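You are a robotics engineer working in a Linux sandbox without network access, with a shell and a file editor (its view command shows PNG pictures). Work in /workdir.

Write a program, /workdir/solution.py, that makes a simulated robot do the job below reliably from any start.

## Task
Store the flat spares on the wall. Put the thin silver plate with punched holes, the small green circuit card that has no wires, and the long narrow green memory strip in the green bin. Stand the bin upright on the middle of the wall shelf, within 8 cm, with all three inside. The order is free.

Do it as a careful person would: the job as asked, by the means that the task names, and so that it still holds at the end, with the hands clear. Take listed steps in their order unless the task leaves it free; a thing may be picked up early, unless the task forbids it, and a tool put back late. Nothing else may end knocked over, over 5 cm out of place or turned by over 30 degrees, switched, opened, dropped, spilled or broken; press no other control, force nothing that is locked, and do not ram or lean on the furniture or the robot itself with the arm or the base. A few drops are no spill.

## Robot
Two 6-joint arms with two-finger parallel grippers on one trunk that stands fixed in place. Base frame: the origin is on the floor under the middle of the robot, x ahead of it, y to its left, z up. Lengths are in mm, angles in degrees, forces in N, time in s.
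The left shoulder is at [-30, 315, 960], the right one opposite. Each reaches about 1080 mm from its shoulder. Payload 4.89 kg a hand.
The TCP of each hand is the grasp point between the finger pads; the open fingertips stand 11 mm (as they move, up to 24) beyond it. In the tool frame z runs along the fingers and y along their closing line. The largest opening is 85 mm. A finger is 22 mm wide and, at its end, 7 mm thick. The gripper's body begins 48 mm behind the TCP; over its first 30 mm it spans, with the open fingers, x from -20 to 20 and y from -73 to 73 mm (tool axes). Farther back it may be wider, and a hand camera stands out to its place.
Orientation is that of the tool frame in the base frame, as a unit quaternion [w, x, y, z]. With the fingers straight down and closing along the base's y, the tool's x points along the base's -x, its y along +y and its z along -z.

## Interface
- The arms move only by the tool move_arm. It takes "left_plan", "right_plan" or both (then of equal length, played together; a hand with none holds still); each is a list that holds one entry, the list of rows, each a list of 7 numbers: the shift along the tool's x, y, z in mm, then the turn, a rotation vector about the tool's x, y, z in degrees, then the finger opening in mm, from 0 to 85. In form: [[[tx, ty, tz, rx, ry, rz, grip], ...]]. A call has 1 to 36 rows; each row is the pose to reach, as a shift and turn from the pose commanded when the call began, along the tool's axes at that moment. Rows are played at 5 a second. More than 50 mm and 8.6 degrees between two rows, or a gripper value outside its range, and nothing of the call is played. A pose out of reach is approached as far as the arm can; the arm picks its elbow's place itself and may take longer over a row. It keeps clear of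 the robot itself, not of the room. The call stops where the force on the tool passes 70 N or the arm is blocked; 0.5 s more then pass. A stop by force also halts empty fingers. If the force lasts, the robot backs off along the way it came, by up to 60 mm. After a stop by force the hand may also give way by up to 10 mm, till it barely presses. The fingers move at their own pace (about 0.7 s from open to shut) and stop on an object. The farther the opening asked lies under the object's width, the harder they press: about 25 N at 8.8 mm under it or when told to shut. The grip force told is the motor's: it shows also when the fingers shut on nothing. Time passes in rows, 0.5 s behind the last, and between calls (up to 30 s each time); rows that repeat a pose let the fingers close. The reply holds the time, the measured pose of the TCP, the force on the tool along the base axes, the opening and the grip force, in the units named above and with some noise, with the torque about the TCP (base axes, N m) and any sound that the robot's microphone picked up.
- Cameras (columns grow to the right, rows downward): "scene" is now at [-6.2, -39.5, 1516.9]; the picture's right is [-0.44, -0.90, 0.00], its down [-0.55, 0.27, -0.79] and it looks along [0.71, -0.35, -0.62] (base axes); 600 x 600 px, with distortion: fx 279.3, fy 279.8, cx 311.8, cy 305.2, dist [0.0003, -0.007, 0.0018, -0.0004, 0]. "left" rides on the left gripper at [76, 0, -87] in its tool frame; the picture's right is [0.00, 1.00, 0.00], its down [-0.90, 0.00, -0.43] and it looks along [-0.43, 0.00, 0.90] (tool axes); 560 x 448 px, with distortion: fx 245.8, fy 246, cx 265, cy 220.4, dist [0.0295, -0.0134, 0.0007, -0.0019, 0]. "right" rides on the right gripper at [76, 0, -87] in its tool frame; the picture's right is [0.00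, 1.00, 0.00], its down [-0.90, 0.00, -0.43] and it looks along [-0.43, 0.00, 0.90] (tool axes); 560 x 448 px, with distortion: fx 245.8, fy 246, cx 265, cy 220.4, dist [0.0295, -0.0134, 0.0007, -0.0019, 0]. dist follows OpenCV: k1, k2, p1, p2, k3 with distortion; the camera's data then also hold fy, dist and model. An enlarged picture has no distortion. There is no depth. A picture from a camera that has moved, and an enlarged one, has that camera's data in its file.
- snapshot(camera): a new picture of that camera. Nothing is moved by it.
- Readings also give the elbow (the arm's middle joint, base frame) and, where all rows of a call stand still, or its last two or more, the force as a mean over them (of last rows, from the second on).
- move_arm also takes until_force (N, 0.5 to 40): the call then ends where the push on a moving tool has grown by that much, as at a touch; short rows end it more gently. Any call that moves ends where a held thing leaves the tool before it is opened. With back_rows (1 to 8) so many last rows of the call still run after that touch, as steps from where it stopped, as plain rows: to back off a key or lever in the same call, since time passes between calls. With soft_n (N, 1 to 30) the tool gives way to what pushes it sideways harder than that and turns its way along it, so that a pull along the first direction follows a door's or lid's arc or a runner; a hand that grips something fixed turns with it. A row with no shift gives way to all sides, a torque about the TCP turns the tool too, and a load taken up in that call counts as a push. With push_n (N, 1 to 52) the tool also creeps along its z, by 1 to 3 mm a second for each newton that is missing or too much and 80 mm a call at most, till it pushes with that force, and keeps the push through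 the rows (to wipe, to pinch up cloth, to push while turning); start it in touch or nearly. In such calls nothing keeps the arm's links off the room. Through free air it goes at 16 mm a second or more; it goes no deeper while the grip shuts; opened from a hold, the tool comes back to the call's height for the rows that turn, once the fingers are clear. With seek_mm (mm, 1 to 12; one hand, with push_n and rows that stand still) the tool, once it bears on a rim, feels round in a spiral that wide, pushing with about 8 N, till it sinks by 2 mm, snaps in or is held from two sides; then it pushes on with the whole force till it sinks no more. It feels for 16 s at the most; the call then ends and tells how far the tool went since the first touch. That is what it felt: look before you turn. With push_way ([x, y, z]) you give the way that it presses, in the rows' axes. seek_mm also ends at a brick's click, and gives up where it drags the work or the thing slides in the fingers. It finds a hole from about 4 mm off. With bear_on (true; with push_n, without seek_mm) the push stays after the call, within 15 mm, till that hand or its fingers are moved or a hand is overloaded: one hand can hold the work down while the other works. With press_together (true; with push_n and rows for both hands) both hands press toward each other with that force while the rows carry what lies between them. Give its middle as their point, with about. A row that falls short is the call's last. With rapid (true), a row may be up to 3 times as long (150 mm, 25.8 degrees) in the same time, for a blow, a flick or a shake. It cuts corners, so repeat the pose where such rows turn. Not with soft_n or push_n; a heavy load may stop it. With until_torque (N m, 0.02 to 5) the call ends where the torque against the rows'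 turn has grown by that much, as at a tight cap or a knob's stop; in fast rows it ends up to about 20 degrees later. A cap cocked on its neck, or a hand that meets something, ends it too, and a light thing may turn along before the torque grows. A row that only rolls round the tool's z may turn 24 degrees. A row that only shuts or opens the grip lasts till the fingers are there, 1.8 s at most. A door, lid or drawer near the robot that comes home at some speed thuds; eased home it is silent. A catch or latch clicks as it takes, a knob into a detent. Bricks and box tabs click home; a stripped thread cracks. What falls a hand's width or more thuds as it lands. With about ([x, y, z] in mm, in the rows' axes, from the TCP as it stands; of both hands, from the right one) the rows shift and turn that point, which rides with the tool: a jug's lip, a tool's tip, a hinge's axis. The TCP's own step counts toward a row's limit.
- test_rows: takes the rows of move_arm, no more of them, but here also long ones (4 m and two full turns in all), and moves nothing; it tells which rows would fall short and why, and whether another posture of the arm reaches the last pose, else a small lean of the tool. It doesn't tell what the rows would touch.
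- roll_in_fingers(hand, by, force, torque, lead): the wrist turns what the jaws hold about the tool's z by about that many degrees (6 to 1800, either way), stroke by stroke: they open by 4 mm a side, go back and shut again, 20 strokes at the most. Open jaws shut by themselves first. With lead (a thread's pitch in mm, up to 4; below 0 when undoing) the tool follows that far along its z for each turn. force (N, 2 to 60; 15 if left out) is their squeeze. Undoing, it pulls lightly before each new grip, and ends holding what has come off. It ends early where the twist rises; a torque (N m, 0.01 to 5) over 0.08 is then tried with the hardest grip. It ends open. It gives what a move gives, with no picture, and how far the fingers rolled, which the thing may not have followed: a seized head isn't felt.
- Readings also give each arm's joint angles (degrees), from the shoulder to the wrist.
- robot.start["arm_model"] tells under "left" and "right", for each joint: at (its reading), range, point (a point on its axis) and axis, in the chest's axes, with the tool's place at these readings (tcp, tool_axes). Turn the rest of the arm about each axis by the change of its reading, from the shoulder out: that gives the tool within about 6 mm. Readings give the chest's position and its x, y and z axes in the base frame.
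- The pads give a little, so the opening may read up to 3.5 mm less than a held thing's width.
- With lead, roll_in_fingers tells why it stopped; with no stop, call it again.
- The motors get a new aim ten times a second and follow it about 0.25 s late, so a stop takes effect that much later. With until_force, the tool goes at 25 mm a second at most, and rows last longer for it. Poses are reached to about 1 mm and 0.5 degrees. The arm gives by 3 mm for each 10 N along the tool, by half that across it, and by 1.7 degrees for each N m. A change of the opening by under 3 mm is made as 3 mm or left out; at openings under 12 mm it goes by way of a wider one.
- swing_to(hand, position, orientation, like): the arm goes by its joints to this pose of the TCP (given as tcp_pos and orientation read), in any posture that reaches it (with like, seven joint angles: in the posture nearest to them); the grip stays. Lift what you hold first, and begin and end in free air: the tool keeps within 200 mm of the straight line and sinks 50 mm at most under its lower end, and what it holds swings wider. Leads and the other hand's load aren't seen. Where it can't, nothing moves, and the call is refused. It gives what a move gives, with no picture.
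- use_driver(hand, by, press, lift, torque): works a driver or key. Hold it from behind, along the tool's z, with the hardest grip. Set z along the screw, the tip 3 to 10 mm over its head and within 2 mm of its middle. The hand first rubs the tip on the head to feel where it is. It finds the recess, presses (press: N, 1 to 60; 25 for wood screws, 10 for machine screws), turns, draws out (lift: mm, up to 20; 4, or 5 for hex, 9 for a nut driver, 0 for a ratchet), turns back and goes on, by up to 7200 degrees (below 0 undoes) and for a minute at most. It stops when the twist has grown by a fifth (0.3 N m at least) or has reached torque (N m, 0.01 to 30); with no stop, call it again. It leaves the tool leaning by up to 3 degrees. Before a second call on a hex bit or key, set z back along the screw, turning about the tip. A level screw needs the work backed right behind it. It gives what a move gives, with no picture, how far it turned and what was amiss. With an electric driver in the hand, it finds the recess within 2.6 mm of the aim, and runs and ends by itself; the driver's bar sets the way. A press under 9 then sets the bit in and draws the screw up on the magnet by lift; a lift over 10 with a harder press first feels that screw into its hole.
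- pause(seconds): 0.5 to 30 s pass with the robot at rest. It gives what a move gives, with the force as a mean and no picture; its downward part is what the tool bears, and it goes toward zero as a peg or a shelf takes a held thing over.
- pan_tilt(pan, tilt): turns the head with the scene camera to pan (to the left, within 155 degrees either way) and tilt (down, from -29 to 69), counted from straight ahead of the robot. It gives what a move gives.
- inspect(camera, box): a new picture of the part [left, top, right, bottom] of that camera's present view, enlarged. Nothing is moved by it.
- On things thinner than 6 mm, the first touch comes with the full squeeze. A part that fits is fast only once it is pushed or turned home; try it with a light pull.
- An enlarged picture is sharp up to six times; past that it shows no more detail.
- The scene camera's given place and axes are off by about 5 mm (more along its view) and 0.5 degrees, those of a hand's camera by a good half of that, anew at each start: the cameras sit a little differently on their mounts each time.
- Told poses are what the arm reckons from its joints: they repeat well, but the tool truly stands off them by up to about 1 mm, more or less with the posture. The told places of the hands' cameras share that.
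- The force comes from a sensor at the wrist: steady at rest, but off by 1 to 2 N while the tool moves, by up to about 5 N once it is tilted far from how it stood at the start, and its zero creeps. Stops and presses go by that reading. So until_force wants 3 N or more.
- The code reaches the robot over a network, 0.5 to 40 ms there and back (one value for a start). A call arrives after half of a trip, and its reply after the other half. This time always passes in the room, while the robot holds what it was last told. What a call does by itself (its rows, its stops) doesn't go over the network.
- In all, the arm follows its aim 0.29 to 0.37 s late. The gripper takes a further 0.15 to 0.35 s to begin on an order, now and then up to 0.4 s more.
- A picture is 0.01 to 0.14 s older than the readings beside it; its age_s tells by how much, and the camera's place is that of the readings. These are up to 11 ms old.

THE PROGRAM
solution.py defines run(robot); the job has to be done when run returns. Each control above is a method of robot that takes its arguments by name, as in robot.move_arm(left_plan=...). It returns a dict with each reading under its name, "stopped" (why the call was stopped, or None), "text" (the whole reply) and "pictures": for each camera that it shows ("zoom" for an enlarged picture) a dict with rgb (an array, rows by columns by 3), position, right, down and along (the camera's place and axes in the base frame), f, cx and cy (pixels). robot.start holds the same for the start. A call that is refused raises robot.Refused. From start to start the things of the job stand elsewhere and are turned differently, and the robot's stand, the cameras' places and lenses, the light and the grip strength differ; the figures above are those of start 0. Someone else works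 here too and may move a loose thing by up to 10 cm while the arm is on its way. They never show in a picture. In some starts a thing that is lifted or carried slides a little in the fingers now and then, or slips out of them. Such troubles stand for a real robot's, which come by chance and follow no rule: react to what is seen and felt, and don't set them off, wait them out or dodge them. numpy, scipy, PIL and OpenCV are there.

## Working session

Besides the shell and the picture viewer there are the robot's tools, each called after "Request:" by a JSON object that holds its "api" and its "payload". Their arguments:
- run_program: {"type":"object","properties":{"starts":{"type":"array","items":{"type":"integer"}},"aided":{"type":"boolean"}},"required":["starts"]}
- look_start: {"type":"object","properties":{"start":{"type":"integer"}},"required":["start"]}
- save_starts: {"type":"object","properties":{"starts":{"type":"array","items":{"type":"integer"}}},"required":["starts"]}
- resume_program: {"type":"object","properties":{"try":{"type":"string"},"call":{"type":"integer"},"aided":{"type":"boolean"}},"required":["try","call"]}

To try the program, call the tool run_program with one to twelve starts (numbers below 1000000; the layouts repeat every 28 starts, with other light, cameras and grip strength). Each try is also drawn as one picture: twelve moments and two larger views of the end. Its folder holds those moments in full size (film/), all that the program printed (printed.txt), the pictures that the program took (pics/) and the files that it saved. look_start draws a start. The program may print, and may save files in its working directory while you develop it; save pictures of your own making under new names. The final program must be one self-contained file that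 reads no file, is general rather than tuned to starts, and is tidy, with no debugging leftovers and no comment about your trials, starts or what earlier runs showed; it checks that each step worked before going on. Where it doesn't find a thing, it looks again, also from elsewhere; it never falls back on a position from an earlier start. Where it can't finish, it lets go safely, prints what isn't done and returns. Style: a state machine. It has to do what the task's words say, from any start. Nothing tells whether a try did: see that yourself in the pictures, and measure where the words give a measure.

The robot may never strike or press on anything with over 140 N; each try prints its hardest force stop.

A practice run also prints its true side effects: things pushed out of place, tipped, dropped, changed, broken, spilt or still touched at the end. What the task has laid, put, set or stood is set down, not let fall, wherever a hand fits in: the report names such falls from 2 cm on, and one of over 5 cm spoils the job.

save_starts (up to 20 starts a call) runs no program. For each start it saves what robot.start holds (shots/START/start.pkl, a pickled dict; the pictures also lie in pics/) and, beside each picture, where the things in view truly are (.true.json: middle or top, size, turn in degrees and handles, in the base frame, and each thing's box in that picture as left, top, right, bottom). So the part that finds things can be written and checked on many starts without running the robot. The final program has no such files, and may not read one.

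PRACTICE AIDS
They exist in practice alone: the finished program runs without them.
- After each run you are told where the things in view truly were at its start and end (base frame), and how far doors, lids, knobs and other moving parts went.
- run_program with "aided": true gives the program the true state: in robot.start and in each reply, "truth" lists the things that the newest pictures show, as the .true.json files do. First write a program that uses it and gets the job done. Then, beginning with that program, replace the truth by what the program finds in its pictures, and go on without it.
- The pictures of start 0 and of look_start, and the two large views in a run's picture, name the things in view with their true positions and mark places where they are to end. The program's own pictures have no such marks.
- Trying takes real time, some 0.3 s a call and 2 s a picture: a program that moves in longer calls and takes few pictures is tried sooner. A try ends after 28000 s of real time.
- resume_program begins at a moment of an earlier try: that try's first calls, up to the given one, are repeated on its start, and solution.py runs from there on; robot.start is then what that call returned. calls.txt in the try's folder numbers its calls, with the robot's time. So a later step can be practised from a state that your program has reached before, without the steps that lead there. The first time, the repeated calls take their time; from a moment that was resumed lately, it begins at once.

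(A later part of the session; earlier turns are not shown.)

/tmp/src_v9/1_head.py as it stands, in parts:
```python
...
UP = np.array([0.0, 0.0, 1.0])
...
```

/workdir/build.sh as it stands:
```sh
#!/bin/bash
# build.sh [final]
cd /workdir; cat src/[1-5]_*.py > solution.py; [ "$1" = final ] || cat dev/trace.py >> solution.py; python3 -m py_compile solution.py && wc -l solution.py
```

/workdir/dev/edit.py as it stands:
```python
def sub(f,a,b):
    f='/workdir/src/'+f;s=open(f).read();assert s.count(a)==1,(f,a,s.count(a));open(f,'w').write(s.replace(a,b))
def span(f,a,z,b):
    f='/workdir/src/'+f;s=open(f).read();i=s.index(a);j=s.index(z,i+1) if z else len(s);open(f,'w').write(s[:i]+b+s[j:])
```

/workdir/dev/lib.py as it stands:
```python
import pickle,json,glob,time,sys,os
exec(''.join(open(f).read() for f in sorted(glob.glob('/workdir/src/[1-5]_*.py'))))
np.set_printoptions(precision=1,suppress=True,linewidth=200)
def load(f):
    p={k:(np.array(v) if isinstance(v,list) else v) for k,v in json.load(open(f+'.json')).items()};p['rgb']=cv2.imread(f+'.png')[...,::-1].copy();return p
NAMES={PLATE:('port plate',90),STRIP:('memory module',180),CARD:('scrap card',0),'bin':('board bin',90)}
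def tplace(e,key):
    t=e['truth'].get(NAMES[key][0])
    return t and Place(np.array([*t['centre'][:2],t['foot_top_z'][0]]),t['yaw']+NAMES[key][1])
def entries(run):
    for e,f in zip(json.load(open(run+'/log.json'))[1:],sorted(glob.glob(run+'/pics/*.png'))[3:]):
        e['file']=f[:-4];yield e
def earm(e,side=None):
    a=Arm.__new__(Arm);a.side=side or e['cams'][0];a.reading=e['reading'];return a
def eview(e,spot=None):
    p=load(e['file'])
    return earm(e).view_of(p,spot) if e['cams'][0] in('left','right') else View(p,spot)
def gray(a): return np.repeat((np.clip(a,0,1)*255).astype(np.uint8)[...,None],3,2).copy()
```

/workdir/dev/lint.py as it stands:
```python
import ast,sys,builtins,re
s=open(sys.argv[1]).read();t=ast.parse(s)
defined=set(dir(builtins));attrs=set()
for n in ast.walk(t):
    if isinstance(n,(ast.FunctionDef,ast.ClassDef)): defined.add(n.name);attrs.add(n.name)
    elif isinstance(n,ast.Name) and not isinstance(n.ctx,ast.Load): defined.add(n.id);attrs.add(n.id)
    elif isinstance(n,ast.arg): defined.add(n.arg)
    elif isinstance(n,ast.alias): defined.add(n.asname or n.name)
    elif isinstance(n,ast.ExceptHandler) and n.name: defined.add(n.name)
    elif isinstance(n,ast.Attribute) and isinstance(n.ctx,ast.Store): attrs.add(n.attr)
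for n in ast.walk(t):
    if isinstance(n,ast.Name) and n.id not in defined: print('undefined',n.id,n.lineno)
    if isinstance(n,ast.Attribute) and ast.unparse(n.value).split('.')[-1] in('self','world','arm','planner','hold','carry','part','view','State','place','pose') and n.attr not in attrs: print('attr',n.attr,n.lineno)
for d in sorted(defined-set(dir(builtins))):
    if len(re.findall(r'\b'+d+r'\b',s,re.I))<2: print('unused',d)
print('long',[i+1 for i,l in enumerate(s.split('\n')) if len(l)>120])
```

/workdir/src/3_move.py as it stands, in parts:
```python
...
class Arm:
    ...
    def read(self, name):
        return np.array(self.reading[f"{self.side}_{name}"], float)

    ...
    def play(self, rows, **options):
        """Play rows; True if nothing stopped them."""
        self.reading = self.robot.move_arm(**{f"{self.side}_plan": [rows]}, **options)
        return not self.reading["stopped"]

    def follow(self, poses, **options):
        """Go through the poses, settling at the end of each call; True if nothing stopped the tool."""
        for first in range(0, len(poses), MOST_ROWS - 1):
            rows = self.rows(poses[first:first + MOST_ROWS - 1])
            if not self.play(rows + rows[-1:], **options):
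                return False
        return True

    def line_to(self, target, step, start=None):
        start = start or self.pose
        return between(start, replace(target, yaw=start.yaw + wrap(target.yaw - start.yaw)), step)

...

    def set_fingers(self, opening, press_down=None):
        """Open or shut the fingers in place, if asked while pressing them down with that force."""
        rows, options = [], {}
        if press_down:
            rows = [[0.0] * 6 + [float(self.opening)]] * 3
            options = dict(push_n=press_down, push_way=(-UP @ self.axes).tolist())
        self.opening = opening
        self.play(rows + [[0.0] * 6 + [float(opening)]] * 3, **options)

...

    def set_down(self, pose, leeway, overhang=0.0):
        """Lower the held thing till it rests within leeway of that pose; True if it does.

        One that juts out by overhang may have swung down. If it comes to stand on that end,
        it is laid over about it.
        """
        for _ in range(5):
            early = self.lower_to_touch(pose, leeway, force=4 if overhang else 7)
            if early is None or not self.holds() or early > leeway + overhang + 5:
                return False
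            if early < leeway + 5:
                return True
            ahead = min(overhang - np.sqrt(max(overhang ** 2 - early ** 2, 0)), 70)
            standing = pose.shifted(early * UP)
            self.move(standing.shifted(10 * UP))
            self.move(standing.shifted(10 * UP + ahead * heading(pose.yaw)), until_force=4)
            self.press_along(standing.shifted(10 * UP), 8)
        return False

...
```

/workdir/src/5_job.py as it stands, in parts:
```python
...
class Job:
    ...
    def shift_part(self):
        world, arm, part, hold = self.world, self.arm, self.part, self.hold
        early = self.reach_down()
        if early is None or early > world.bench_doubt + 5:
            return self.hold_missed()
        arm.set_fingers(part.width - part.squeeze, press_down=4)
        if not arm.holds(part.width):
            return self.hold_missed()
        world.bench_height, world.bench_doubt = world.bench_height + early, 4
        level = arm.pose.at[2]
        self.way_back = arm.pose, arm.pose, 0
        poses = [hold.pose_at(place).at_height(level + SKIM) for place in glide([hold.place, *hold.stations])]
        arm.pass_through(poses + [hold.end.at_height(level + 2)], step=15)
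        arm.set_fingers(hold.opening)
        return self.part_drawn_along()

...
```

```bash
cd /workdir && python3 - <<'EOF'
exec(open('dev/edit.py').read())
span('3_move.py','    def set_fingers(','    def set_down(','''    def set_fingers(self, opening):
        self.opening = opening
        self.play([[0.0] * 6 + [float(opening)]] * 3)

    def pressing_down(self, force):
        return dict(push_n=force, push_way=(-UP @ self.axes).tolist())

    def pinch(self, opening, force):
        """Shut the fingers while pressing them down; slowly, since their tips push forward as they shut."""
        steps = np.linspace(self.opening, opening, int(np.ceil((self.opening - opening) / 4)) + 1)
        self.opening = opening
        self.play([[0.0] * 6 + [float(step)] for step in np.pad(steps, 2, "edge")], **self.pressing_down(force))

    def press_along(self, target, force):
        """Press down with that force, and go straight to the target while keeping it up."""
        self.follow([self.pose] * 5 + self.line_to(target, 6), **self.pressing_down(force))

''')
sub('5_job.py','arm.set_fingers(part.width - part.squeeze, press_down=4)','arm.pinch(part.width - part.squeeze, force=4)')
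EOF
grep -n "press_down\b" src/*.py; ./build.sh
```

```text
1768 solution.py
```

Request:
{"api": "run_program", "payload": {"starts": [4011,4012,4013,4014,4015,4016,4017,4018,4019,4020,4021,4022]}}

```text
start 4011: the program ran to its end; ended at 357 s after 157 calls; force stops 0; side effects: none; picture: runs/051_start4011/film.png
truly, at the start (base frame, mm): port plate middle [442.0, 84.0, 761.0], turned 128.0 degrees; board bin middle [430.0, -170.0, 802.0], turned 0.0 degrees; scrap card middle [449.0, -399.0, 766.0], turned -23.0 degrees; memory module middle [345.0, -406.0, 761.0], turned 63.0 degrees; parts shelf top [900.0, -180.0, 1198.0], turned -90.0 degrees
truly, at the end (base frame, mm): port plate middle [893.0, -177.0, 1203.0], turned 1.0 degrees; board bin middle [897.0, -179.0, 1240.0], turned 0.0 degrees; scrap card middle [894.0, -145.0, 1214.0], turned -95.0 degrees; memory module middle [889.0, -190.0, 1206.0], turned 91.0 degrees
truly, parts that move: supply rocker switch turns from -11 (shut) to 11 (open) degrees: -11 at the start, -11 to -11 on the way, -11 at the end; compact computer power key slides from 0 (shut) to 3 (open) mm: -0 at the start, -0 to -0 on the way, -0 at the end
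Done: all three spares are in the bin on the shelf.
findS surv chooP measE apprP shifP apprP gripP apprP apprP shifP apprP gripP carrP layP checP chooP measE apprP findE apprP shifP apprP gripP carrP layP checP chooP measE apprP shifP apprP gripP carrP layP checP chooP checC apprB gripB carrB stanB checB fini

start 4012: the program ran to its end; ended at 526 s after 248 calls; force stops 0; side effects: none; picture: runs/051_start4012/film.png
truly, at the start (base frame, mm): port plate middle [860.0, -181.0, 761.0], turned 142.0 degrees; board bin middle [608.0, -353.0, 802.0], turned -45.0 degrees; scrap card middle [385.0, -445.0, 766.0], turned -7.0 degrees; memory module middle [254.0, -623.0, 761.0], turned -46.0 degrees; parts shelf top [934.0, -693.0, 1198.0], turned -135.0 degrees
truly, at the end (base frame, mm): port plate middle [931.0, -697.0, 1203.0], turned 134.0 degrees; board bin middle [934.0, -694.0, 1240.0], turned -45.0 degrees; scrap card middle [906.0, -723.0, 1214.0], turned -135.0 degrees; memory module middle [939.0, -690.0, 1206.0], turned -136.0 degrees; parts shelf top [934.0, -693.0, 1198.0], turned -135.0 degrees
truly, parts that move: supply rocker switch turns from -11 (shut) to 11 (open) degrees: -11 at the start, -11 to -11 on the way, -11 at the end; supply fan wheel turns from 0 (shut) to 360 (open) degrees: 0 at the start, 0 to 0 on the way, 0 at the end; ctrl key slides from 0 (shut) to 4 (open) mm: -0 at the start, -0 to -0 on the way, -0 at the end; shift key slides from 0 (shut) to 4 (open) mm: -0 at the start, -0 to -0 on the way, -0 at the end; caps key slides from 0 (shut) to 4 (open) mm: -0 at the start, -0 to -0 on the way, -0 at the end; tab key slides from 0 (shut) to 4 (open) mm: -0 at the start, -0 to -0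 on the way, -0 at the end; tick key slides from 0 (shut) to 4 (open) mm: -0 at the start, -0 to -0 on the way, -0 at the end; esc key slides from 0 (shut) to 4 (open) mm: -0 at the start, -0 to -0 on the way, -0 at the end
The silver plate slipped out of the fingers.
The memory strip slipped out of the fingers.
The memory strip slipped out of the fingers.
Done: all three spares are in the bin on the shelf.
findS surv chooP measE apprP shifP apprP gripP carrP checP findP measE apprP shifP apprP apprP shifP apprP gripP carrP layP checP chooP measE apprP findE apprP shifP apprP gripP carrP findP measE apprP shifP apprP gripP carrP findP measE apprP shifP apprP gripP carrP layP checP chooP measE apprP shifP apprP shifP apprP gripP carrP layP checP chooP checC apprB gripB carrB stanB checB fini

start 4013: the program ran to its end; ended at 597 s after 293 calls; force stops 0; side effects: none; picture: runs/051_start4013/film.png
truly, at the start (base frame, mm): port plate middle [815.0, -119.0, 761.0], turned 162.0 degrees; board bin middle [608.0, -353.0, 802.0], turned -45.0 degrees; scrap card middle [419.0, -637.0, 766.0], turned 46.0 degrees; memory module middle [381.0, -457.0, 761.0], turned 76.0 degrees; parts shelf top [934.0, -693.0, 1198.0], turned -135.0 degrees
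truly, at the end (base frame, mm): port plate middle [924.0, -688.0, 1203.0], turned -47.0 degrees; board bin middle [924.0, -686.0, 1240.0], turned -46.0 degrees; scrap card middle [952.0, -659.0, 1214.0], turned 45.0 degrees; memory module middle [918.0, -689.0, 1206.0], turned 46.0 degrees; parts shelf top [934.0, -693.0, 1198.0], turned -135.0 degrees
truly, parts that move: supply rocker switch turns from -11 (shut) to 11 (open) degrees: -11 at the start, -11 to -11 on the way, -11 at the end; supply fan wheel turns from 0 (shut) to 360 (open) degrees: 0 at the start, 0 to 0 on the way, 0 at the end
The silver plate slipped out of the fingers.
The silver plate slipped out of the fingers.
The memory strip slipped out of the fingers.
The circuit card slipped out of the fingers.
Done: all three spares are in the bin on the shelf.
findS surv chooP findP measE apprP shifP apprP gripP carrP findP measE apprP shifP apprP gripP carrP findP measE apprP shifP apprP gripP carrP layP checP chooP measE apprP shifP apprP gripP carrP findP measE apprP shifP apprP gripP carrP layP checP chooP measE apprP shifP apprP apprP shifP apprP shifP apprP shifP apprP gripP carrP findP measE apprP shifP apprP shifP apprP shifP apprP gripP carrP layP checP chooP checC apprB gripB carrB stanB checB fini

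start 4014: the program ran to its end; ended at 298 s after 131 calls; force stops 0; side effects: none; picture: runs/051_start4014/film.png
truly, at the start (base frame, mm): port plate middle [426.0, 142.0, 761.0], turned -38.0 degrees; board bin middle [430.0, -170.0, 802.0], turned 0.0 degrees; scrap card middle [332.0, -596.0, 766.0], turned 18.0 degrees; memory module middle [329.0, -466.0, 761.0], turned -57.0 degrees; parts shelf top [900.0, -180.0, 1198.0], turned -90.0 degrees
truly, at the end (base frame, mm): port plate middle [906.0, -184.0, 1203.0], turned 0.0 degrees; board bin middle [904.0, -179.0, 1240.0], turned 0.0 degrees; memory module middle [905.0, -173.0, 1206.0], turned 91.0 degrees
truly, parts that move: supply rocker switch turns from -11 (shut) to 11 (open) degrees: -11 at the start, -11 to -11 on the way, -11 at the end; ctrl key slides from 0 (shut) to 4 (open) mm: -0 at the start, -0 to -0 on the way, -0 at the end; shift key slides from 0 (shut) to 4 (open) mm: -0 at the start, -0 to -0 on the way, -0 at the end; caps key slides from 0 (shut) to 4 (open) mm: -0 at the start, -0 to -0 on the way, -0 at the end; tab key slides from 0 (shut) to 4 (open) mm: -0 at the start, -0 to -0 on the way, -0 at the end; tick key slides from 0 (shut) to 4 (open) mm: -0 at the start, -0 to -0 on the way, -0 at the end; compact computer power key slides from 0 (shut) to 3 (open) mm: -0 at the start, -0 to -0 on the way, -0 at the end
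Done: all three spares are in the bin on the shelf.
findS surv chooP measE apprP shifP apprP gripP carrP layP checP chooP measE apprP shifP apprP gripP carrP layP checP chooP measE apprP findE apprP shifP apprP gripP carrP layP checP chooP checC apprB gripB carrB stanB checB fini

start 4015: the program ran to its end; ended at 287 s after 131 calls; force stops 0; side effects: none; picture: runs/051_start4015/film.png
truly, at the start (base frame, mm): port plate middle [849.0, -128.0, 761.0], turned 118.0 degrees; board bin middle [608.0, -353.0, 802.0], turned -45.0 degrees; scrap card middle [417.0, -662.0, 766.0], turned -128.0 degrees; memory module middle [314.0, -498.0, 761.0], turned -91.0 degrees; parts shelf top [934.0, -693.0, 1198.0], turned -135.0 degrees
truly, at the end (base frame, mm): port plate middle [949.0, -695.0, 1203.0], turned -43.0 degrees; board bin middle [946.0, -697.0, 1240.0], turned -45.0 degrees; scrap card middle [972.0, -676.0, 1214.0], turned -134.0 degrees; memory module middle [939.0, -707.0, 1206.0], turned 45.0 degrees; parts shelf top [934.0, -693.0, 1198.0], turned -135.0 degrees
truly, parts that move: supply rocker switch turns from -11 (shut) to 11 (open) degrees: -11 at the start, -11 to -11 on the way, -11 at the end; supply fan wheel turns from 0 (shut) to 360 (open) degrees: 0 at the start, 0 to 0 on the way, 0 at the end
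Done: all three spares are in the bin on the shelf.
findS surv chooP measE apprP shifP apprP gripP carrP layP checP chooP measE apprP shifP apprP gripP carrP layP checP chooP measE apprP shifP apprP gripP carrP layP checP chooP checC apprB gripB carrB stanB checB fini

start 4016: the program ran to its end; ended at 390 s after 176 calls; force stops 0; side effects: none; picture: runs/051_start4016/film.png
truly, at the start (base frame, mm): port plate middle [426.0, 232.0, 761.0], turned 40.0 degrees; board bin middle [380.0, -120.0, 802.0], turned 0.0 degrees; scrap card middle [419.0, -599.0, 766.0], turned -53.0 degrees; memory module middle [446.0, -430.0, 761.0], turned 97.0 degrees; parts shelf top [850.0, -130.0, 1198.0], turned -90.0 degrees
truly, at the end (base frame, mm): port plate middle [841.0, -124.0, 1203.0], turned 0.0 degrees; board bin middle [844.0, -128.0, 1240.0], turned 0.0 degrees; memory module middle [843.0, -142.0, 1216.0], turned 91.0 degrees
truly, parts that move: supply rocker switch turns from -11 (shut) to 11 (open) degrees: -11 at the start, -11 to -11 on the way, -11 at the end; ctrl key slides from 0 (shut) to 4 (open) mm: -0 at the start, -0 to -0 on the way, -0 at the end; shift key slides from 0 (shut) to 4 (open) mm: -0 at the start, -0 to -0 on the way, -0 at the end; caps key slides from 0 (shut) to 4 (open) mm: -0 at the start, -0 to -0 on the way, -0 at the end; sys key slides from 0 (shut) to 4 (open) mm: -0 at the start, -0 to -0 on the way, -0 at the end; tab key slides from 0 (shut) to 4 (open) mm: -0 at the start, -0 to -0 on the way, -0 at the end; tick key slides from 0 (shut) to 4 (open) mm: -0 at the start, -0 to -0 on the way, -0 at the end; a key slides from 0 (shut) to 4 (open) mm: -0 at the start, -0 to -0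 on the way, -0 at the end
The memory strip lies where no hand gets at it; it is left for later.
The memory strip slipped out of the fingers.
Done: all three spares are in the bin on the shelf.
findS surv chooP measE apprP shifP apprP gripP carrP layP checP chooP measE apprP findE apprP chooP measE apprP shifP apprP gripP carrP layP checP chooP measE apprP shifP apprP shifP apprP gripP carrP findP measE apprP shifP apprP gripP carrP layP checP chooP checC apprB gripB carrB stanB checB fini

start 4017: the program ran to its end; ended at 431 s after 190 calls; force stops 0; side effects: none; picture: runs/051_start4017/film.png
truly, at the start (base frame, mm): port plate middle [349.0, 171.0, 761.0], turned -138.0 degrees; board bin middle [380.0, -120.0, 802.0], turned 0.0 degrees; scrap card middle [389.0, -461.0, 766.0], turned 56.0 degrees; memory module middle [277.0, -315.0, 761.0], turned -104.0 degrees; parts shelf top [850.0, -130.0, 1198.0], turned -90.0 degrees
truly, at the end (base frame, mm): port plate middle [852.0, -127.0, 1203.0], turned 179.0 degrees; board bin middle [850.0, -128.0, 1240.0], turned 0.0 degrees; scrap card middle [849.0, -166.0, 1211.0], turned -90.0 degrees; memory module middle [851.0, -117.0, 1214.0], turned -91.0 degrees
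truly, parts that move: supply rocker switch turns from -11 (shut) to 11 (open) degrees: -11 at the start, -11 to -11 on the way, -11 at the end; ctrl key slides from 0 (shut) to 4 (open) mm: -0 at the start, -0 to -0 on the way, -0 at the end; shift key slides from 0 (shut) to 4 (open) mm: -0 at the start, -0 to -0 on the way, -0 at the end; sys key slides from 0 (shut) to 4 (open) mm: -0 at the start, -0 to -0 on the way, -0 at the end; caps key slides from 0 (shut) to 4 (open) mm: -0 at the start, -0 to -0 on the way, -0 at the end; tab key slides from 0 (shut) to 4 (open) mm: -0 at the start, -0 to -0 on the way, -0 at the end; tick key slides from 0 (shut) to 4 (open) mm: -0 at the start, -0 to -0 on the way, -0 at the end; alt key slides from 0 (shut) to 4 (open) mm: -0 at the start, -0 to -0 on the way, -0 at the end
The memory strip lies where no hand gets at it; it is left for later.
Done: all three spares are in the bin on the shelf.
findS surv chooP measE apprP shifP apprP gripP carrP layP checP chooP measE apprP findE apprP chooP measE apprP shifP apprP shifP apprP shifP apprP shifP apprP gripP carrP layP checP chooP measE apprP shifP apprP shifP apprP shifP apprP gripP carrP layP checP chooP checC apprB gripB carrB stanB checB fini

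start 4018: the program ran to its end; ended at 336 s after 157 calls; force stops 0; side effects: none; picture: runs/051_start4018/film.png
truly, at the start (base frame, mm): port plate middle [315.0, 266.0, 761.0], turned 87.0 degrees; board bin middle [380.0, -120.0, 802.0], turned 0.0 degrees; scrap card middle [316.0, -560.0, 766.0], turned -155.0 degrees; memory module middle [373.0, -382.0, 761.0], turned 1.0 degrees; parts shelf top [850.0, -130.0, 1198.0], turned -90.0 degrees
truly, at the end (base frame, mm): port plate middle [854.0, -139.0, 1203.0], turned 0.0 degrees; board bin middle [854.0, -141.0, 1240.0], turned 1.0 degrees; memory module middle [860.0, -154.0, 1206.0], turned 90.0 degrees
truly, parts that move: supply rocker switch turns from -11 (shut) to 11 (open) degrees: -11 at the start, -11 to -11 on the way, -11 at the end; scrap scale tare button slides from 0 (shut) to 2 (open) mm: -0 at the start, -0 to -0 on the way, -0 at the end; supply fan wheel turns from 0 (shut) to 360 (open) degrees: 0 at the start, 0 to 0 on the way, 0 at the end; ctrl key slides from 0 (shut) to 4 (open) mm: -0 at the start, -0 to -0 on the way, -0 at the end; shift key slides from 0 (shut) to 4 (open) mm: -0 at the start, -0 to -0 on the way, -0 at the end; caps key slides from 0 (shut) to 4 (open) mm: -0 at the start, -0 to -0 on the way, -0 at the end; sys key slides from 0 (shut) to 4 (open) mm: -0 at the start, -0 to -0 on the way, -0 at the end; tab key slides from 0 (shut) to 4 (open) mm: -0 at the start, -0 to -0 on the way, -0 at the end
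Done: all three spares are in the bin on the shelf.
findS surv chooP measE apprP shifP apprP gripP carrP layP checP chooP measE apprP findE apprP shifP apprP gripP carrP layP checP chooP measE apprP shifP apprP gripP apprP apprP shifP apprP gripP carrP layP checP chooP checC apprB gripB carrB stanB checB fini

start 4019: the program ran to its end; ended at 431 s after 193 calls; force stops 0; side effects: none; picture: runs/051_start4019/film.png
truly, at the start (base frame, mm): port plate middle [349.0, 222.0, 761.0], turned 129.0 degrees; board bin middle [380.0, -120.0, 802.0], turned 0.0 degrees; scrap card middle [386.0, -539.0, 766.0], turned -15.0 degrees; memory module middle [309.0, -260.0, 761.0], turned -3.0 degrees; parts shelf top [850.0, -130.0, 1198.0], turned -90.0 degrees
truly, at the end (base frame, mm): port plate middle [849.0, -124.0, 1203.0], turned 0.0 degrees; board bin middle [849.0, -127.0, 1240.0], turned 0.0 degrees; scrap card middle [850.0, -97.0, 1211.0], turned -90.0 degrees; memory module middle [850.0, -141.0, 1216.0], turned -89.0 degrees
truly, parts that move: supply rocker switch turns from -11 (shut) to 11 (open) degrees: -11 at the start, -11 to -11 on the way, -11 at the end; ctrl key slides from 0 (shut) to 4 (open) mm: -0 at the start, -0 to -0 on the way, -0 at the end; shift key slides from 0 (shut) to 4 (open) mm: -0 at the start, -0 to -0 on the way, -0 at the end; caps key slides from 0 (shut) to 4 (open) mm: -0 at the start, -0 to -0 on the way, -0 at the end; sys key slides from 0 (shut) to 4 (open) mm: -0 at the start, -0 to -0 on the way, -0 at the end; tab key slides from 0 (shut) to 4 (open) mm: -0 at the start, -0 to -0 on the way, -0 at the end; tick key slides from 0 (shut) to 4 (open) mm: -0 at the start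, -0 to -0 on the way, -0 at the end; a key slides from 0 (shut) to 4 (open) mm: -0 at the start, -0 to -0 on the way, -0 at the end
The silver plate slipped out of the fingers.
The memory strip lies where no hand gets at it; it is left for later.
Done: all three spares are in the bin on the shelf.
findS surv chooP measE apprP shifP apprP gripP carrP findP measE apprP shifP apprP gripP carrP layP checP chooP measE apprP findE apprP chooP measE apprP shifP apprP gripP carrP layP checP chooP measE apprP slidP apprP shifP apprP shifP apprP gripP carrP layP checP chooP checC apprB gripB carrB stanB checB fini

start 4020: the program ran to its end; ended at 350 s after 154 calls; force stops 0; side effects: none; picture: runs/051_start4020/film.png
truly, at the start (base frame, mm): port plate middle [380.0, -19.0, 761.0], turned 156.0 degrees; board bin middle [380.0, -220.0, 802.0], turned 0.0 degrees; scrap card middle [273.0, -581.0, 766.0], turned 21.0 degrees; memory module middle [455.0, -475.0, 761.0], turned 123.0 degrees; parts shelf top [850.0, -230.0, 1198.0], turned -90.0 degrees
truly, at the end (base frame, mm): port plate middle [847.0, -233.0, 1203.0], turned 1.0 degrees; board bin middle [849.0, -232.0, 1240.0], turned 1.0 degrees; scrap card middle [850.0, -271.0, 1214.0], turned -89.0 degrees; memory module middle [848.0, -225.0, 1206.0], turned 91.0 degrees
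truly, parts that move: supply rocker switch turns from -11 (shut) to 11 (open) degrees: -11 at the start, -11 to -11 on the way, -11 at the end; shift key slides from 0 (shut) to 4 (open) mm: -0 at the start, -0 to -0 on the way, -0 at the end; caps key slides from 0 (shut) to 4 (open) mm: -0 at the start, -0 to -0 on the way, -0 at the end; compact computer power key slides from 0 (shut) to 3 (open) mm: -0 at the start, -0 to -0 on the way, -0 at the end
Done: all three spares are in the bin on the shelf.
findS surv chooP measE apprP shifP apprP gripP carrP layP checP chooP measE apprP findE apprP shifP apprP gripP carrP layP checP chooP measE apprP shifP apprP shifP apprP shifP apprP gripP carrP layP checP chooP checC apprB gripB carrB stanB checB fini

start 4021: the program ran to its end; ended at 332 s after 150 calls; force stops 0; side effects: none; picture: runs/051_start4021/film.png
truly, at the start (base frame, mm): port plate middle [358.0, 176.0, 761.0], turned 31.0 degrees; board bin middle [430.0, -70.0, 802.0], turned 0.0 degrees; scrap card middle [344.0, -288.0, 766.0], turned -140.0 degrees; memory module middle [455.0, -345.0, 761.0], turned -85.0 degrees; parts shelf top [900.0, -80.0, 1198.0], turned -90.0 degrees
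truly, at the end (base frame, mm): board bin middle [897.0, -82.0, 1240.0], turned 1.0 degrees; memory module middle [899.0, -94.0, 1206.0], turned -89.0 degrees; parts shelf top [900.0, -80.0, 1198.0], turned -90.0 degrees
truly, parts that move: supply rocker switch turns from -11 (shut) to 11 (open) degrees: -11 at the start, -11 to -11 on the way, -11 at the end; ctrl key slides from 0 (shut) to 4 (open) mm: -0 at the start, -0 to -0 on the way, -0 at the end; shift key slides from 0 (shut) to 4 (open) mm: -0 at the start, -0 to -0 on the way, -0 at the end; caps key slides from 0 (shut) to 4 (open) mm: -0 at the start, -0 to -0 on the way, -0 at the end; tab key slides from 0 (shut) to 4 (open) mm: -0 at the start, -0 to -0 on the way, -0 at the end; tick key slides from 0 (shut) to 4 (open) mm: -0 at the start, -0 to -0 on the way, -0 at the end; sys key slides from 0 (shut) to 4 (open) mm: -0 at the start, -0 to -0 on the way, -0 at the end; compact computer power key slides from 0 (shut) to 3 (open) mm: -0 at the start, -0 to -0 on the way, -0 at the end
Done: all three spares are in the bin on the shelf.
findS surv chooP measE apprP shifP apprP apprP shifP apprP gripP carrP layP checP chooP measE apprP findE apprP shifP apprP gripP carrP layP checP chooP measE apprP shifP apprP gripP carrP layP checP chooP checC apprB gripB carrB stanB checB fini

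start 4022: the program ran to its end; ended at 321 s after 140 calls; force stops 0; side effects: none; picture: runs/051_start4022/film.png
truly, at the start (base frame, mm): port plate middle [331.0, 259.0, 761.0], turned 27.0 degrees; board bin middle [380.0, -120.0, 802.0], turned 0.0 degrees; scrap card middle [306.0, -525.0, 766.0], turned 63.0 degrees; memory module middle [288.0, -324.0, 761.0], turned -97.0 degrees; parts shelf top [850.0, -130.0, 1198.0], turned -90.0 degrees
truly, at the end (base frame, mm): port plate middle [852.0, -130.0, 1203.0], turned 1.0 degrees; board bin middle [851.0, -132.0, 1240.0], turned 0.0 degrees; scrap card middle [853.0, -99.0, 1211.0], turned -88.0 degrees; memory module middle [854.0, -144.0, 1216.0], turned -88.0 degrees
truly, parts that move: supply rocker switch turns from -11 (shut) to 11 (open) degrees: -11 at the start, -11 to -11 on the way, -11 at the end; scrap scale tare button slides from 0 (shut) to 2 (open) mm: -0 at the start, -0 to -0 on the way, -0 at the end; supply fan wheel turns from 0 (shut) to 360 (open) degrees: 0 at the start, 0 to 0 on the way, 0 at the end; ctrl key slides from 0 (shut) to 4 (open) mm: -0 at the start, -0 to -0 on the way, -0 at the end; shift key slides from 0 (shut) to 4 (open) mm: -0 at the start, -0 to -0 on the way, -0 at the end; caps key slides from 0 (shut) to 4 (open) mm: -0 at the start, -0 to -0 on the way, -0 at the end; sys key slides from 0 (shut) to 4 (open) mm: -0 at the start, -0 to -0 on the way, -0 at the end; tab key slides from 0 (shut) to 4 (open) mm: -0 at the start, -0 to -0 on the way, -0 at the end
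The memory strip lies where no hand gets at it; it is left for later.
Done: all three spares are in the bin on the shelf.
findS surv chooP measE apprP shifP apprP gripP carrP layP checP chooP measE apprP findE apprP chooP measE apprP shifP apprP gripP carrP layP checP chooP measE apprP shifP apprP gripP carrP layP checP chooP checC apprB gripB carrB stanB checB fini
```

```bash
cd /workdir && ./build.sh final && python3 dev/lint.py solution.py; wc solution.py; ls runs | tail -5; grep -n -i "trace\|open(\|imwrite\|truth" solution.py | head
```

```text
1703 solution.py
long []
 1703  9368 81495 solution.py
051_start4018
051_start4019
051_start4020
051_start4021
051_start4022
```

```bash
cd /workdir && sed -n 1,420p solution.py
```

```text
"""Put three flat spares in the green bin and stand the bin on the middle of the wall shelf.

The fingers can't get under a thing that lies flat, and a hold on its bare edge is too slight to
carry it by. So each part is first drawn to an edge of the bench, and taken where it juts out.

Lengths are in mm, angles in degrees, forces in N; places are in the robot's base frame.
The file runs from seeing (View, find_*, fit_*) over moving (Kinematics, Arm) and planning
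(Planner) to the state machine (Job).
"""
from collections import Counter
from dataclasses import dataclass, replace
from enum import Enum, auto
from functools import cached_property, lru_cache
from itertools import islice, product

import cv2
import numpy as np
from scipy.ndimage import binary_closing, binary_opening, map_coordinates
from scipy.optimize import minimize
from scipy.spatial.transform import Rotation


# ------------------------------------------------------------------ the things of the job

@dataclass(frozen=True)
class Part:
    """A flat spare, with u along it and v across it, both from its middle."""
    name: str
    length: float
    width: float
    height: float
    inset: float            # of its middle from the bench's edge, as it juts over it
    squeeze: float          # how far under the width the fingers are told to shut
    marks: tuple            # its holes or components, as (u0, u1, v0, v1)
    silver: bool = False
    lopsided: bool = False  # its weight is toward -u, so that end has to stay on the bench

    @property
    def underside(self):
        """The part as it looks upside down: holes show mirrored, components not at all."""
        return replace(self, marks=tuple((u0, u1, -v1, -v0) for u0, u1, v0, v1 in self.marks if self.silver))


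PLATE = Part("silver plate", 158, 48, 3, inset=22, squeeze=6, silver=True,
             marks=((-67, -55, -17, -4), (-67, -55, 4, 17), (-41, 11, -17, -4), (-41, -9, 4, 17),
                    (24, 38, -15, 16), (49, 64, -15, 16)))
STRIP = Part("memory strip", 133, 30, 2.5, inset=22, squeeze=5,
             marks=((-64, 64, -15, -11.5), *((u - 5.5, u + 5.5, -4, 9) for u in range(-56, 57, 16))))
CARD = Part("circuit card", 85, 55, 13, inset=15, squeeze=6, lopsided=True,
            marks=((-38, -26, -20, 20), (-19, 3, -11, 11), (25, 32, -10, -3), (15, 22, 8, 16)))
PARTS = (PLATE, STRIP, CARD)

BIN_LENGTH, BIN_WIDTH, BIN_HEIGHT, BIN_WALL, BIN_CORNER = 200, 150, 85, 3, 12
SHELF_LENGTH, SHELF_DEPTH, SHELF_THICKNESS = 600, 200, 18
USUAL_BENCH_HEIGHT = 750  # only seeds the fit that measures the bench


# ------------------------------------------------------------------ geometry

UP = np.array([0.0, 0.0, 1.0])


def turn(axis, angle):
    return Rotation.from_euler(axis, angle, degrees=True).as_matrix()


def wrap(angle, period=360):
    return (angle + period / 2) % period - period / 2


def heading(angle):
    return np.array([np.cos(np.radians(angle)), np.sin(np.radians(angle)), 0.0])


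def bearing(vector):
    return float(np.degrees(np.arctan2(vector[1], vector[0])))


@dataclass(frozen=True)
class Place:
    """Where a thing lies: the middle of its underside, the way its length points, its tilts."""
    at: np.ndarray
    yaw: float
    pitch: float = 0.0
    roll: float = 0.0
    score: float = 0.0

    @cached_property
    def axes(self):
        return turn("ZYX", (self.yaw, self.pitch, self.roll))

    @property
    def tilt(self):
        return float(np.hypot(self.pitch, self.roll))

    def to_base(self, points):
        return self.at + np.asarray(points) @ self.axes.T

    def to_local(self, points):
        return (np.asarray(points) - self.at) @ self.axes

    def near(self, other, distance, angle):
        return (np.linalg.norm((self.at - other.at)[:2]) < distance
                and abs(wrap(self.yaw - other.yaw, 180)) < angle)


@dataclass(frozen=True)
class Edge(Place):
    """A place on an edge of the bench, with its second axis pointing in over the bench."""
    stretch: tuple = ()  # from where to where along it the edge has been seen

    def inset(self, points):
        return self.to_local(points)[..., 1]

    def joined_to(self, known):
        """This sighting of the edge, with the stretch of an earlier one added."""
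        ends = [*self.stretch, *(self.to_local(known.to_base((end, 0, 0)))[0] for end in known.stretch)]
        return replace(self, stretch=(min(ends), max(ends)))


def climb(score, place, steps):
    """The best-scoring place near the given one. Steps: x, y, z, yaw, pitch, roll; 0 holds one."""
    simplex = np.array([row for row in np.diag(np.array(steps, float)) if row.any()])

    def varied(amounts):
        change = amounts @ simplex
        return Place(place.at + change[:3], *(change[3:] + (place.yaw, place.pitch, place.roll)))

    start = np.vstack([np.zeros(len(simplex)), np.eye(len(simplex))])
    best = minimize(lambda amounts: -score(varied(amounts)), start[0], method="Nelder-Mead",
                    options=dict(initial_simplex=start, xatol=0.03, fatol=1e-4))
    return replace(varied(best.x), score=-best.fun)


# ------------------------------------------------------------------ seeing

PART_MATCH = 0.62   # least correlation of a part's pattern with a picture from afar,
CLOSE_MATCH = 0.70  # with one from right above it,
INNER_MATCH = 0.61  # with one of the bin's inside,
MARKS_MATCH = 0.50  # of its marks alone, without its outline,
PLAIN_MATCH = 0.85  # and of its outline where it shows no marks
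BIN_MATCH = 0.66    # least share of the bin's visible outline that runs along a green edge


class View:
    """A picture with its camera's model and colour maps that don't depend on the light.

    Colours count from that of the pale background: the bench round bench_spot, if one is given.
    """

    def __init__(self, picture, bench_spot=None):
        self.position = np.array(picture["position"], float)
        self.axes = np.array([picture["right"], picture["down"], picture["along"]], float)
        self.focal = np.array([picture["f"], picture.get("fy", picture["f"])], float)
        self.centre = np.array([picture["cx"], picture["cy"]], float)
        self.distortion = np.array(picture.get("dist", np.zeros(5)), float)
        smooth = cv2.GaussianBlur(np.asarray(picture["rgb"], np.float32), (0, 0), 0.9)
        red, green, blue = np.moveaxis(np.log(smooth + 4), 2, 0)
        light = (red + green + blue) / 3
        layers = np.array([light, green - (red + blue) / 2, blue - red])
        background = layers.reshape(3, -1)
        if bench_spot is not None:
            pixels = self.project(level_grid(bench_spot, 250, 5).reshape(-1, 3))
            pixels = pixels[sample(light, pixels) > 0]
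            if len(pixels) > 500:
                background = np.array([sample(layer, pixels) for layer in layers])
        low, high = np.percentile(background[0], (70, 95))
        pale = np.median(background[:, (background[0] >= low) & (background[0] <= high)], axis=1)
        self.light, self.green, self.blue = layers - pale[:, None, None]
        self.visible = np.ones(light.shape, np.float32)

    def project(self, points):
        local = (np.asarray(points) - self.position) @ self.axes.T
        x, y = np.moveaxis(local[..., :2] / np.maximum(local[..., 2:], 1.0), -1, 0)
        k1, k2, p1, p2, k3 = self.distortion
        r2 = np.minimum(x * x + y * y, 3.0)
        radial = 1 + r2 * (k1 + r2 * (k2 + r2 * k3)) + np.clip(2 * p1 * y + 2 * p2 * x, -0.1, 0.1)
        return self.centre + self.focal * np.stack([x * radial + p2 * r2, y * radial + p1 * r2], -1)

    def rays(self, pixels):
        flat = ((np.asarray(pixels, float) - self.centre) / self.focal).reshape(-1, 1, 2)
        flat = cv2.undistortPoints(flat, np.eye(3), self.distortion)[:, 0]
        return np.c_[flat, np.ones(len(flat))] @ self.axes

    def on_level(self, pixels, height):
        rays = self.rays(pixels)
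        return self.position + rays * (height - self.position[2]) / np.minimum(rays[:, 2:], -1e-3)

    def hide(self, points):
        """Leave out of all fits what lies behind the convex body with these corners."""
        outline = cv2.convexHull(np.clip(self.project(points), -5000, 5000).astype(np.int32))
        cv2.fillConvexPoly(self.visible, outline, 0)

    def hide_beyond(self, edge):
        """Leave out of all fits what is seen past an edge of the bench."""
        rays = self.rays(np.argwhere(np.ones_like(self.visible))[:, ::-1])
        outward = np.cross(edge.at - self.position, heading(edge.yaw))
        self.visible *= (rays @ outward < 0).reshape(self.visible.shape)

    def colour_of(self, part, in_bin):
        """How much each pixel has the part's colour rather than that under it, about 0 to 1."""
        if in_bin and not part.marks:
            return np.clip(self.green * np.exp(self.light) / 0.1, 0, 1)
        if in_bin:
            green = np.clip((self.green - abs(self.blue) / 2) / 0.2, 0, 1)
            return 1 - green if part.silver else green
        if part.silver:
            return np.clip(-self.green / 0.05, -0.4, 1.6) * (self.light > -0.9)
        return np.clip(self.green / 0.25, 0, 1)


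def sample(image, pixels):
    return map_coordinates(image, [pixels[..., 1], pixels[..., 0]], order=1)


def level_grid(middle, radius, pitch):
    steps = np.arange(-round(radius / pitch), round(radius / pitch) + 1) * pitch
    x, y = np.meshgrid(steps, steps, indexing="ij")
    return np.asarray(middle) + np.stack([x, y, np.zeros_like(x)], -1)


def pattern(part, points, softness):
    """1 where the part shows its own colour, 0 on its marks and around it."""
    def inside(u0, u1, v0, v1):
        u, v = points[..., 0], points[..., 1]
        depth = np.minimum(np.minimum(u - u0, u1 - u), np.minimum(v - v0, v1 - v))
        return np.clip(0.5 + depth / softness, 0, 1)

    body = inside(-part.length / 2, part.length / 2, -part.width / 2, part.width / 2)
    return np.clip(body - sum(inside(*mark) for mark in part.marks), 0, 1).astype(np.float32)


def footprint(length, width, pitch):
    u, v = np.meshgrid(np.linspace(-length / 2, length / 2, int(length / pitch) + 2),
                       np.linspace(-width / 2, width / 2, int(width / pitch) + 2))
    return np.c_[u.ravel(), v.ravel(), np.zeros(u.size)]


@lru_cache(maxsize=None)
def turned_patterns(part, pitch, margin):
    """(yaw, pattern less its mean, area that it covers) all round."""
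    stack = []
    for yaw in range(0, 360, 8):
        points = level_grid(np.zeros(3), part.length / 2 + 18, pitch) @ turn("z", yaw)
        area = ((abs(points[..., 0]) < part.length / 2 + margin)
                & (abs(points[..., 1]) < part.width / 2 + margin))
        drawn = pattern(part, points, 2.5 * pitch)
        drawn = (drawn - drawn[area].mean()) * area
        stack.append((yaw, drawn / np.linalg.norm(drawn), area.astype(np.float32)))
    return stack


class PartMatcher:
    """Correlates a part's pattern, and a margin round it, with a view."""

    def __init__(self, view, part, in_bin=False):
        self.view, self.part = view, part
        self.colour = view.colour_of(part, in_bin)
        self.margin = 0 if in_bin and part.marks and not part.silver else 10

    def fit(self, guess, steps=(3, 3, 0, 3, 0, 0), margin=None):
        view, part = self.view, self.part
        margin = self.margin if margin is None else margin
        points = footprint(part.length + 2 * margin, part.width + 2 * margin, 2.0)
        pixel = np.linalg.norm(guess.at - view.position) / view.focal[0]
        drawn = pattern(part, points, max(3.0, 3.5 * pixel))

        def match(place):
            pixels = view.project(place.to_base(points + UP))
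            weight = sample(view.visible, pixels)
            if weight.mean() < 0.5:
                return weight.mean() - 1
            spread = np.cov(drawn, sample(self.colour, pixels), aweights=weight)
            return spread[0, 1] / np.sqrt((spread[0, 0] + 1e-6) * (spread[1, 1] + 0.01))

        return climb(match, guess, steps)

    def find(self, middle, radius, pitch=3.0):
        """The best match on the level of middle, within radius of it."""
        grid = level_grid(middle, radius + self.part.length / 2, pitch)
        plan = sample(self.colour * self.view.visible, self.view.project(grid)).astype(np.float32)
        best, yaws = np.zeros_like(plan), np.zeros_like(plan)
        for yaw, drawn, area in turned_patterns(self.part, pitch, self.margin):
            total, squares = cv2.filter2D(plan, -1, area), cv2.filter2D(plan * plan, -1, area)
            spread = np.maximum(squares - total ** 2 / area.sum(), 0) + 0.01 * area.sum()
            match = cv2.filter2D(plan, -1, drawn) / np.sqrt(spread)
            yaws[match > best] = yaw
            best = np.maximum(best, match)
        best[np.linalg.norm(grid - middle, axis=-1) > radius] = 0
        fits = []
        for _ in range(4):
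            peak = np.unravel_index(best.argmax(), best.shape)
            fits += [self.fit(Place(grid[peak], float(yaws[peak]) + about)) for about in (0, 180)]
            best[np.linalg.norm(grid - grid[peak], axis=-1) < 4 * pitch] = 0
        return max(fits, key=lambda place: place.score)

    def identify(self, middle, radius):
        """From close by: the part's place, its height too, if both outline and marks agree; or None."""
        place = self.fit(self.find(middle, radius), (3, 3, 5, 3, 0, 0))
        if not self.part.marks:  # a board of another size would fit only at a wrong height
            level = abs(place.at[2] - middle[2] - self.part.height / 2) < 22
            return place if place.score > PLAIN_MATCH and level else None
        marks = self.fit(place, (1, 1, 0, 1, 0, 0), margin=0)
        return place if place.score > CLOSE_MATCH and marks.score > MARKS_MATCH else None


def shows_in_bin(view, part, bin_place):
    matcher = PartMatcher(view, part, in_bin=True)
    place = matcher.find(bin_place.at + 2 * BIN_WALL * UP, (BIN_LENGTH - part.length) / 2 + 35, pitch=2.0)
    corners = bin_place.to_local(place.to_base(footprint(part.length, part.width, part.length)))
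    within = np.all(abs(corners[:, :2]) < np.array([BIN_LENGTH, BIN_WIDTH]) / 2 + 8)
    return within and matcher.fit(place, (2, 2, 4, 2, 0, 0)).score > INNER_MATCH


@lru_cache(maxsize=None)
def bin_corners(grown=0.0):
    corners = []
    for angle in range(0, 360, 90):
        middle = np.sign(heading(angle + 45)) * (BIN_LENGTH / 2 - BIN_CORNER, BIN_WIDTH / 2 - BIN_CORNER, 0)
        corners += [middle + (BIN_CORNER + grown) * heading(angle + part) + height * UP
                    for part in (0, 30, 60, 90) for height in (0, BIN_HEIGHT)]
    return np.array(corners)


def bin_outline(view, place):
    """Evenly spaced pixels on the bin's outline, and the outward normal at each."""
    hull = cv2.convexHull(view.project(place.to_base(bin_corners())).astype(np.float32))[:, 0]
    hull = np.vstack([hull, hull[:1]])
    run = np.r_[0, np.cumsum(np.linalg.norm(np.diff(hull, axis=0), axis=1))]
    stations = np.linspace(0, run[-1], 240, endpoint=False)
    pixels = np.c_[np.interp(stations, run, hull[:, 0]), np.interp(stations, run, hull[:, 1])]
    along = np.roll(pixels, -1, 0) - np.roll(pixels, 1, 0)
    return pixels, along[:, ::-1] * (1, -1) / (np.linalg.norm(along, axis=1, keepdims=True) + 1e-9)


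def fit_bin_outline(views, guess):
    """Refine the bin's place till its outline has green inside and none outside in all views.

    A camera may misjudge distance by a few hundredths, so in the end the height is let go that far.
    """
    greens = [np.clip((view.green - 0.06) / 0.12, 0, 1) for view in views]
    leeway = 10 + 0.04 * abs(views[0].position[2] - guess.at[2])

    def match(place, band, shares=(0.25, 0.5, 0.75, 1.0)):
        found = counted = 0.0
        for view, green in zip(views, greens):
            pixels, normals = bin_outline(view, place)
            reach = max(3.5, band * view.focal[0] / np.linalg.norm(guess.at - view.position))
            offsets = normals * reach * np.array(shares)[:, None, None]
            weight = sample(view.visible, pixels - offsets) * sample(view.visible, pixels + offsets)
            found += np.mean(weight * (sample(green, pixels - offsets) - sample(green, pixels + offsets)))
            counted += np.mean(weight)
        return found / max(counted, 0.3) - max(0, abs(place.at[2] - guess.at[2]) / leeway - 1)

    place = guess
    for band, rise in ((40, 0), (20, 0), (9, 6)):
        place = climb(lambda moved: match(moved, band), place, (band / 2, band / 2, rise, band / 4, 0, 0))
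    return replace(place, score=match(place, 9, (0.75, 1.0)))


def fit_bin(view, guess):
    """The bin's place near a guess, on the level of the guess."""
    place = fit_bin_outline([view], guess)
    sight = place.at + BIN_HEIGHT / 2 * UP - view.position
    return replace(place, at=place.at + sight * (guess.at[2] - place.at[2]) / sight[2])


def find_bin(view, height):
    """The best match for the bin standing on that level, or None if nothing large is green."""
    mask = ((view.green > np.maximum(0.11, -view.blue / 2)) & (view.visible > 0)).astype(np.uint8)
    mask = cv2.morphologyEx(mask, cv2.MORPH_OPEN, np.ones((3, 3)))
    fits = []
    for contour in cv2.findContours(mask, cv2.RETR_EXTERNAL, cv2.CHAIN_APPROX_SIMPLE)[0]:
        points = view.on_level(contour[:, 0], height + 0.7 * BIN_HEIGHT)
        middle, sides, yaw = cv2.minAreaRect(points[:, :2].astype(np.float32))
        if min(sides) > 0.5 * BIN_WIDTH and 0.7 * BIN_LENGTH < max(sides) < 2.2 * BIN_LENGTH:
            fits += [fit_bin(view, Place(np.r_[middle, height], yaw + extra)) for extra in (0, 45, 90, 135)]
    return max(fits, key=lambda place: place.score, default=None)


def blue_streaks(view):
    """The pixels of each long, dark blue patch. A thin one that is blurred passes only a lower bar."""
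    for bar in (0.35, 0.25, 0.17):
        mask = ((view.blue > bar) & (view.light < -1.4 * bar) & (view.visible > 0)).astype(np.uint8)
        count, labels, stats, _ = cv2.connectedComponentsWithStats(cv2.dilate(mask, np.ones((3, 5))))
        for label in range(1, count):
            if stats[label, cv2.CC_STAT_WIDTH] >= 80:
                yield np.argwhere(labels * mask == label)[:, ::-1].astype(float)


def find_shelf(view, bench_height):
    """The middle of the shelf's top, from the ends of its level blue front edge; or None.

    The place's second axis points at the wall; its score is the edge's length in pixels.
    """
    wall = (view.blue < 0.17) * (view.light > -0.8) * view.visible
    found = []
    for pixels in blue_streaks(view):
        middle = pixels.mean(axis=0)
        along, across = np.linalg.svd(pixels - middle, full_matrices=False)[2]
        run = (pixels - middle) @ along
        beyond = middle + np.outer(np.r_[run.min() - np.arange(4, 9), run.max() + np.arange(4, 9)], along)
        if sample(wall, beyond).min() < 0.5:  # an end is hidden or out of the picture
            continue
        rays = view.rays(middle + np.outer([run.min() - 0.5, run.max() + 0.5], along))
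        if rays[:, 2].max() > -0.05:
            continue
        rays /= -rays[:, 2:]
        ends = rays * SHELF_LENGTH / np.linalg.norm(rays[1] - rays[0])
        thickness = np.ptp(pixels @ across) * SHELF_LENGTH / np.ptp(run)
        edge = view.position + ends.mean(axis=0) + SHELF_THICKNESS / 2 * UP
        if 0.5 < thickness / SHELF_THICKNESS < 3 and edge[2] > bench_height + 2 * BIN_HEIGHT:
            yaw = bearing(ends[1] - ends[0])
            yaw += 180 * (heading(yaw + 90) @ ends[0] < 0)
            found.append(Place(edge + SHELF_DEPTH / 2 * heading(yaw + 90), wrap(yaw), score=np.ptp(run)))

    def elevation(shelf):
        return (shelf.at - view.position)[2] / np.linalg.norm(shelf.at - view.position)

    return max(found, key=lambda shelf: shelf.score + 300 * elevation(shelf), default=None)
```

```bash
cd /workdir && cp solution.py /tmp/final_candidate.py && md5sum solution.py && cat dev/ends.py && python3 dev/ends.py 051 && for f in runs/051*/trace.txt; do grep -c "left the tool" $f; done | xargs
```

```text
664e116dbc63792382ee23c246c7d89c  solution.py
exec(open('/workdir/dev/lib.py').read())
# last top view of the bin before the carry, per run (works without the trace): third-last picture
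T=[]
for run in sorted(sum((glob.glob(f'/workdir/runs/{g}*') for g in sys.argv[1:]),[])):
    fs=sorted(glob.glob(run+'/pics/*.png'))
    for f in fs[::-1]:
        p=load(f[:-4])
        if p['along'][2]<-0.99:
            im=cv2.imread(f);cx,cy=int(p['cx']),int(p['cy'])
            im=cv2.resize(im[cy-65:cy+65,cx-90:cx+90],None,fx=1.4,fy=1.4,interpolation=cv2.INTER_CUBIC)
            im=(255*(im/255)**0.7).astype(np.uint8)
            cv2.putText(im,run.split('start')[1],(4,14),0,0.5,(0,255,255),1);T.append(im);break
T+=[T[0]*0]*(-len(T)%4)
cv2.imwrite('/tmp/ends.png',np.vstack([np.hstack(T[i:i+4]) for i in range(0,len(T),4)]))
0 4 9 0 0 2 5 0 2 2 0 0
```

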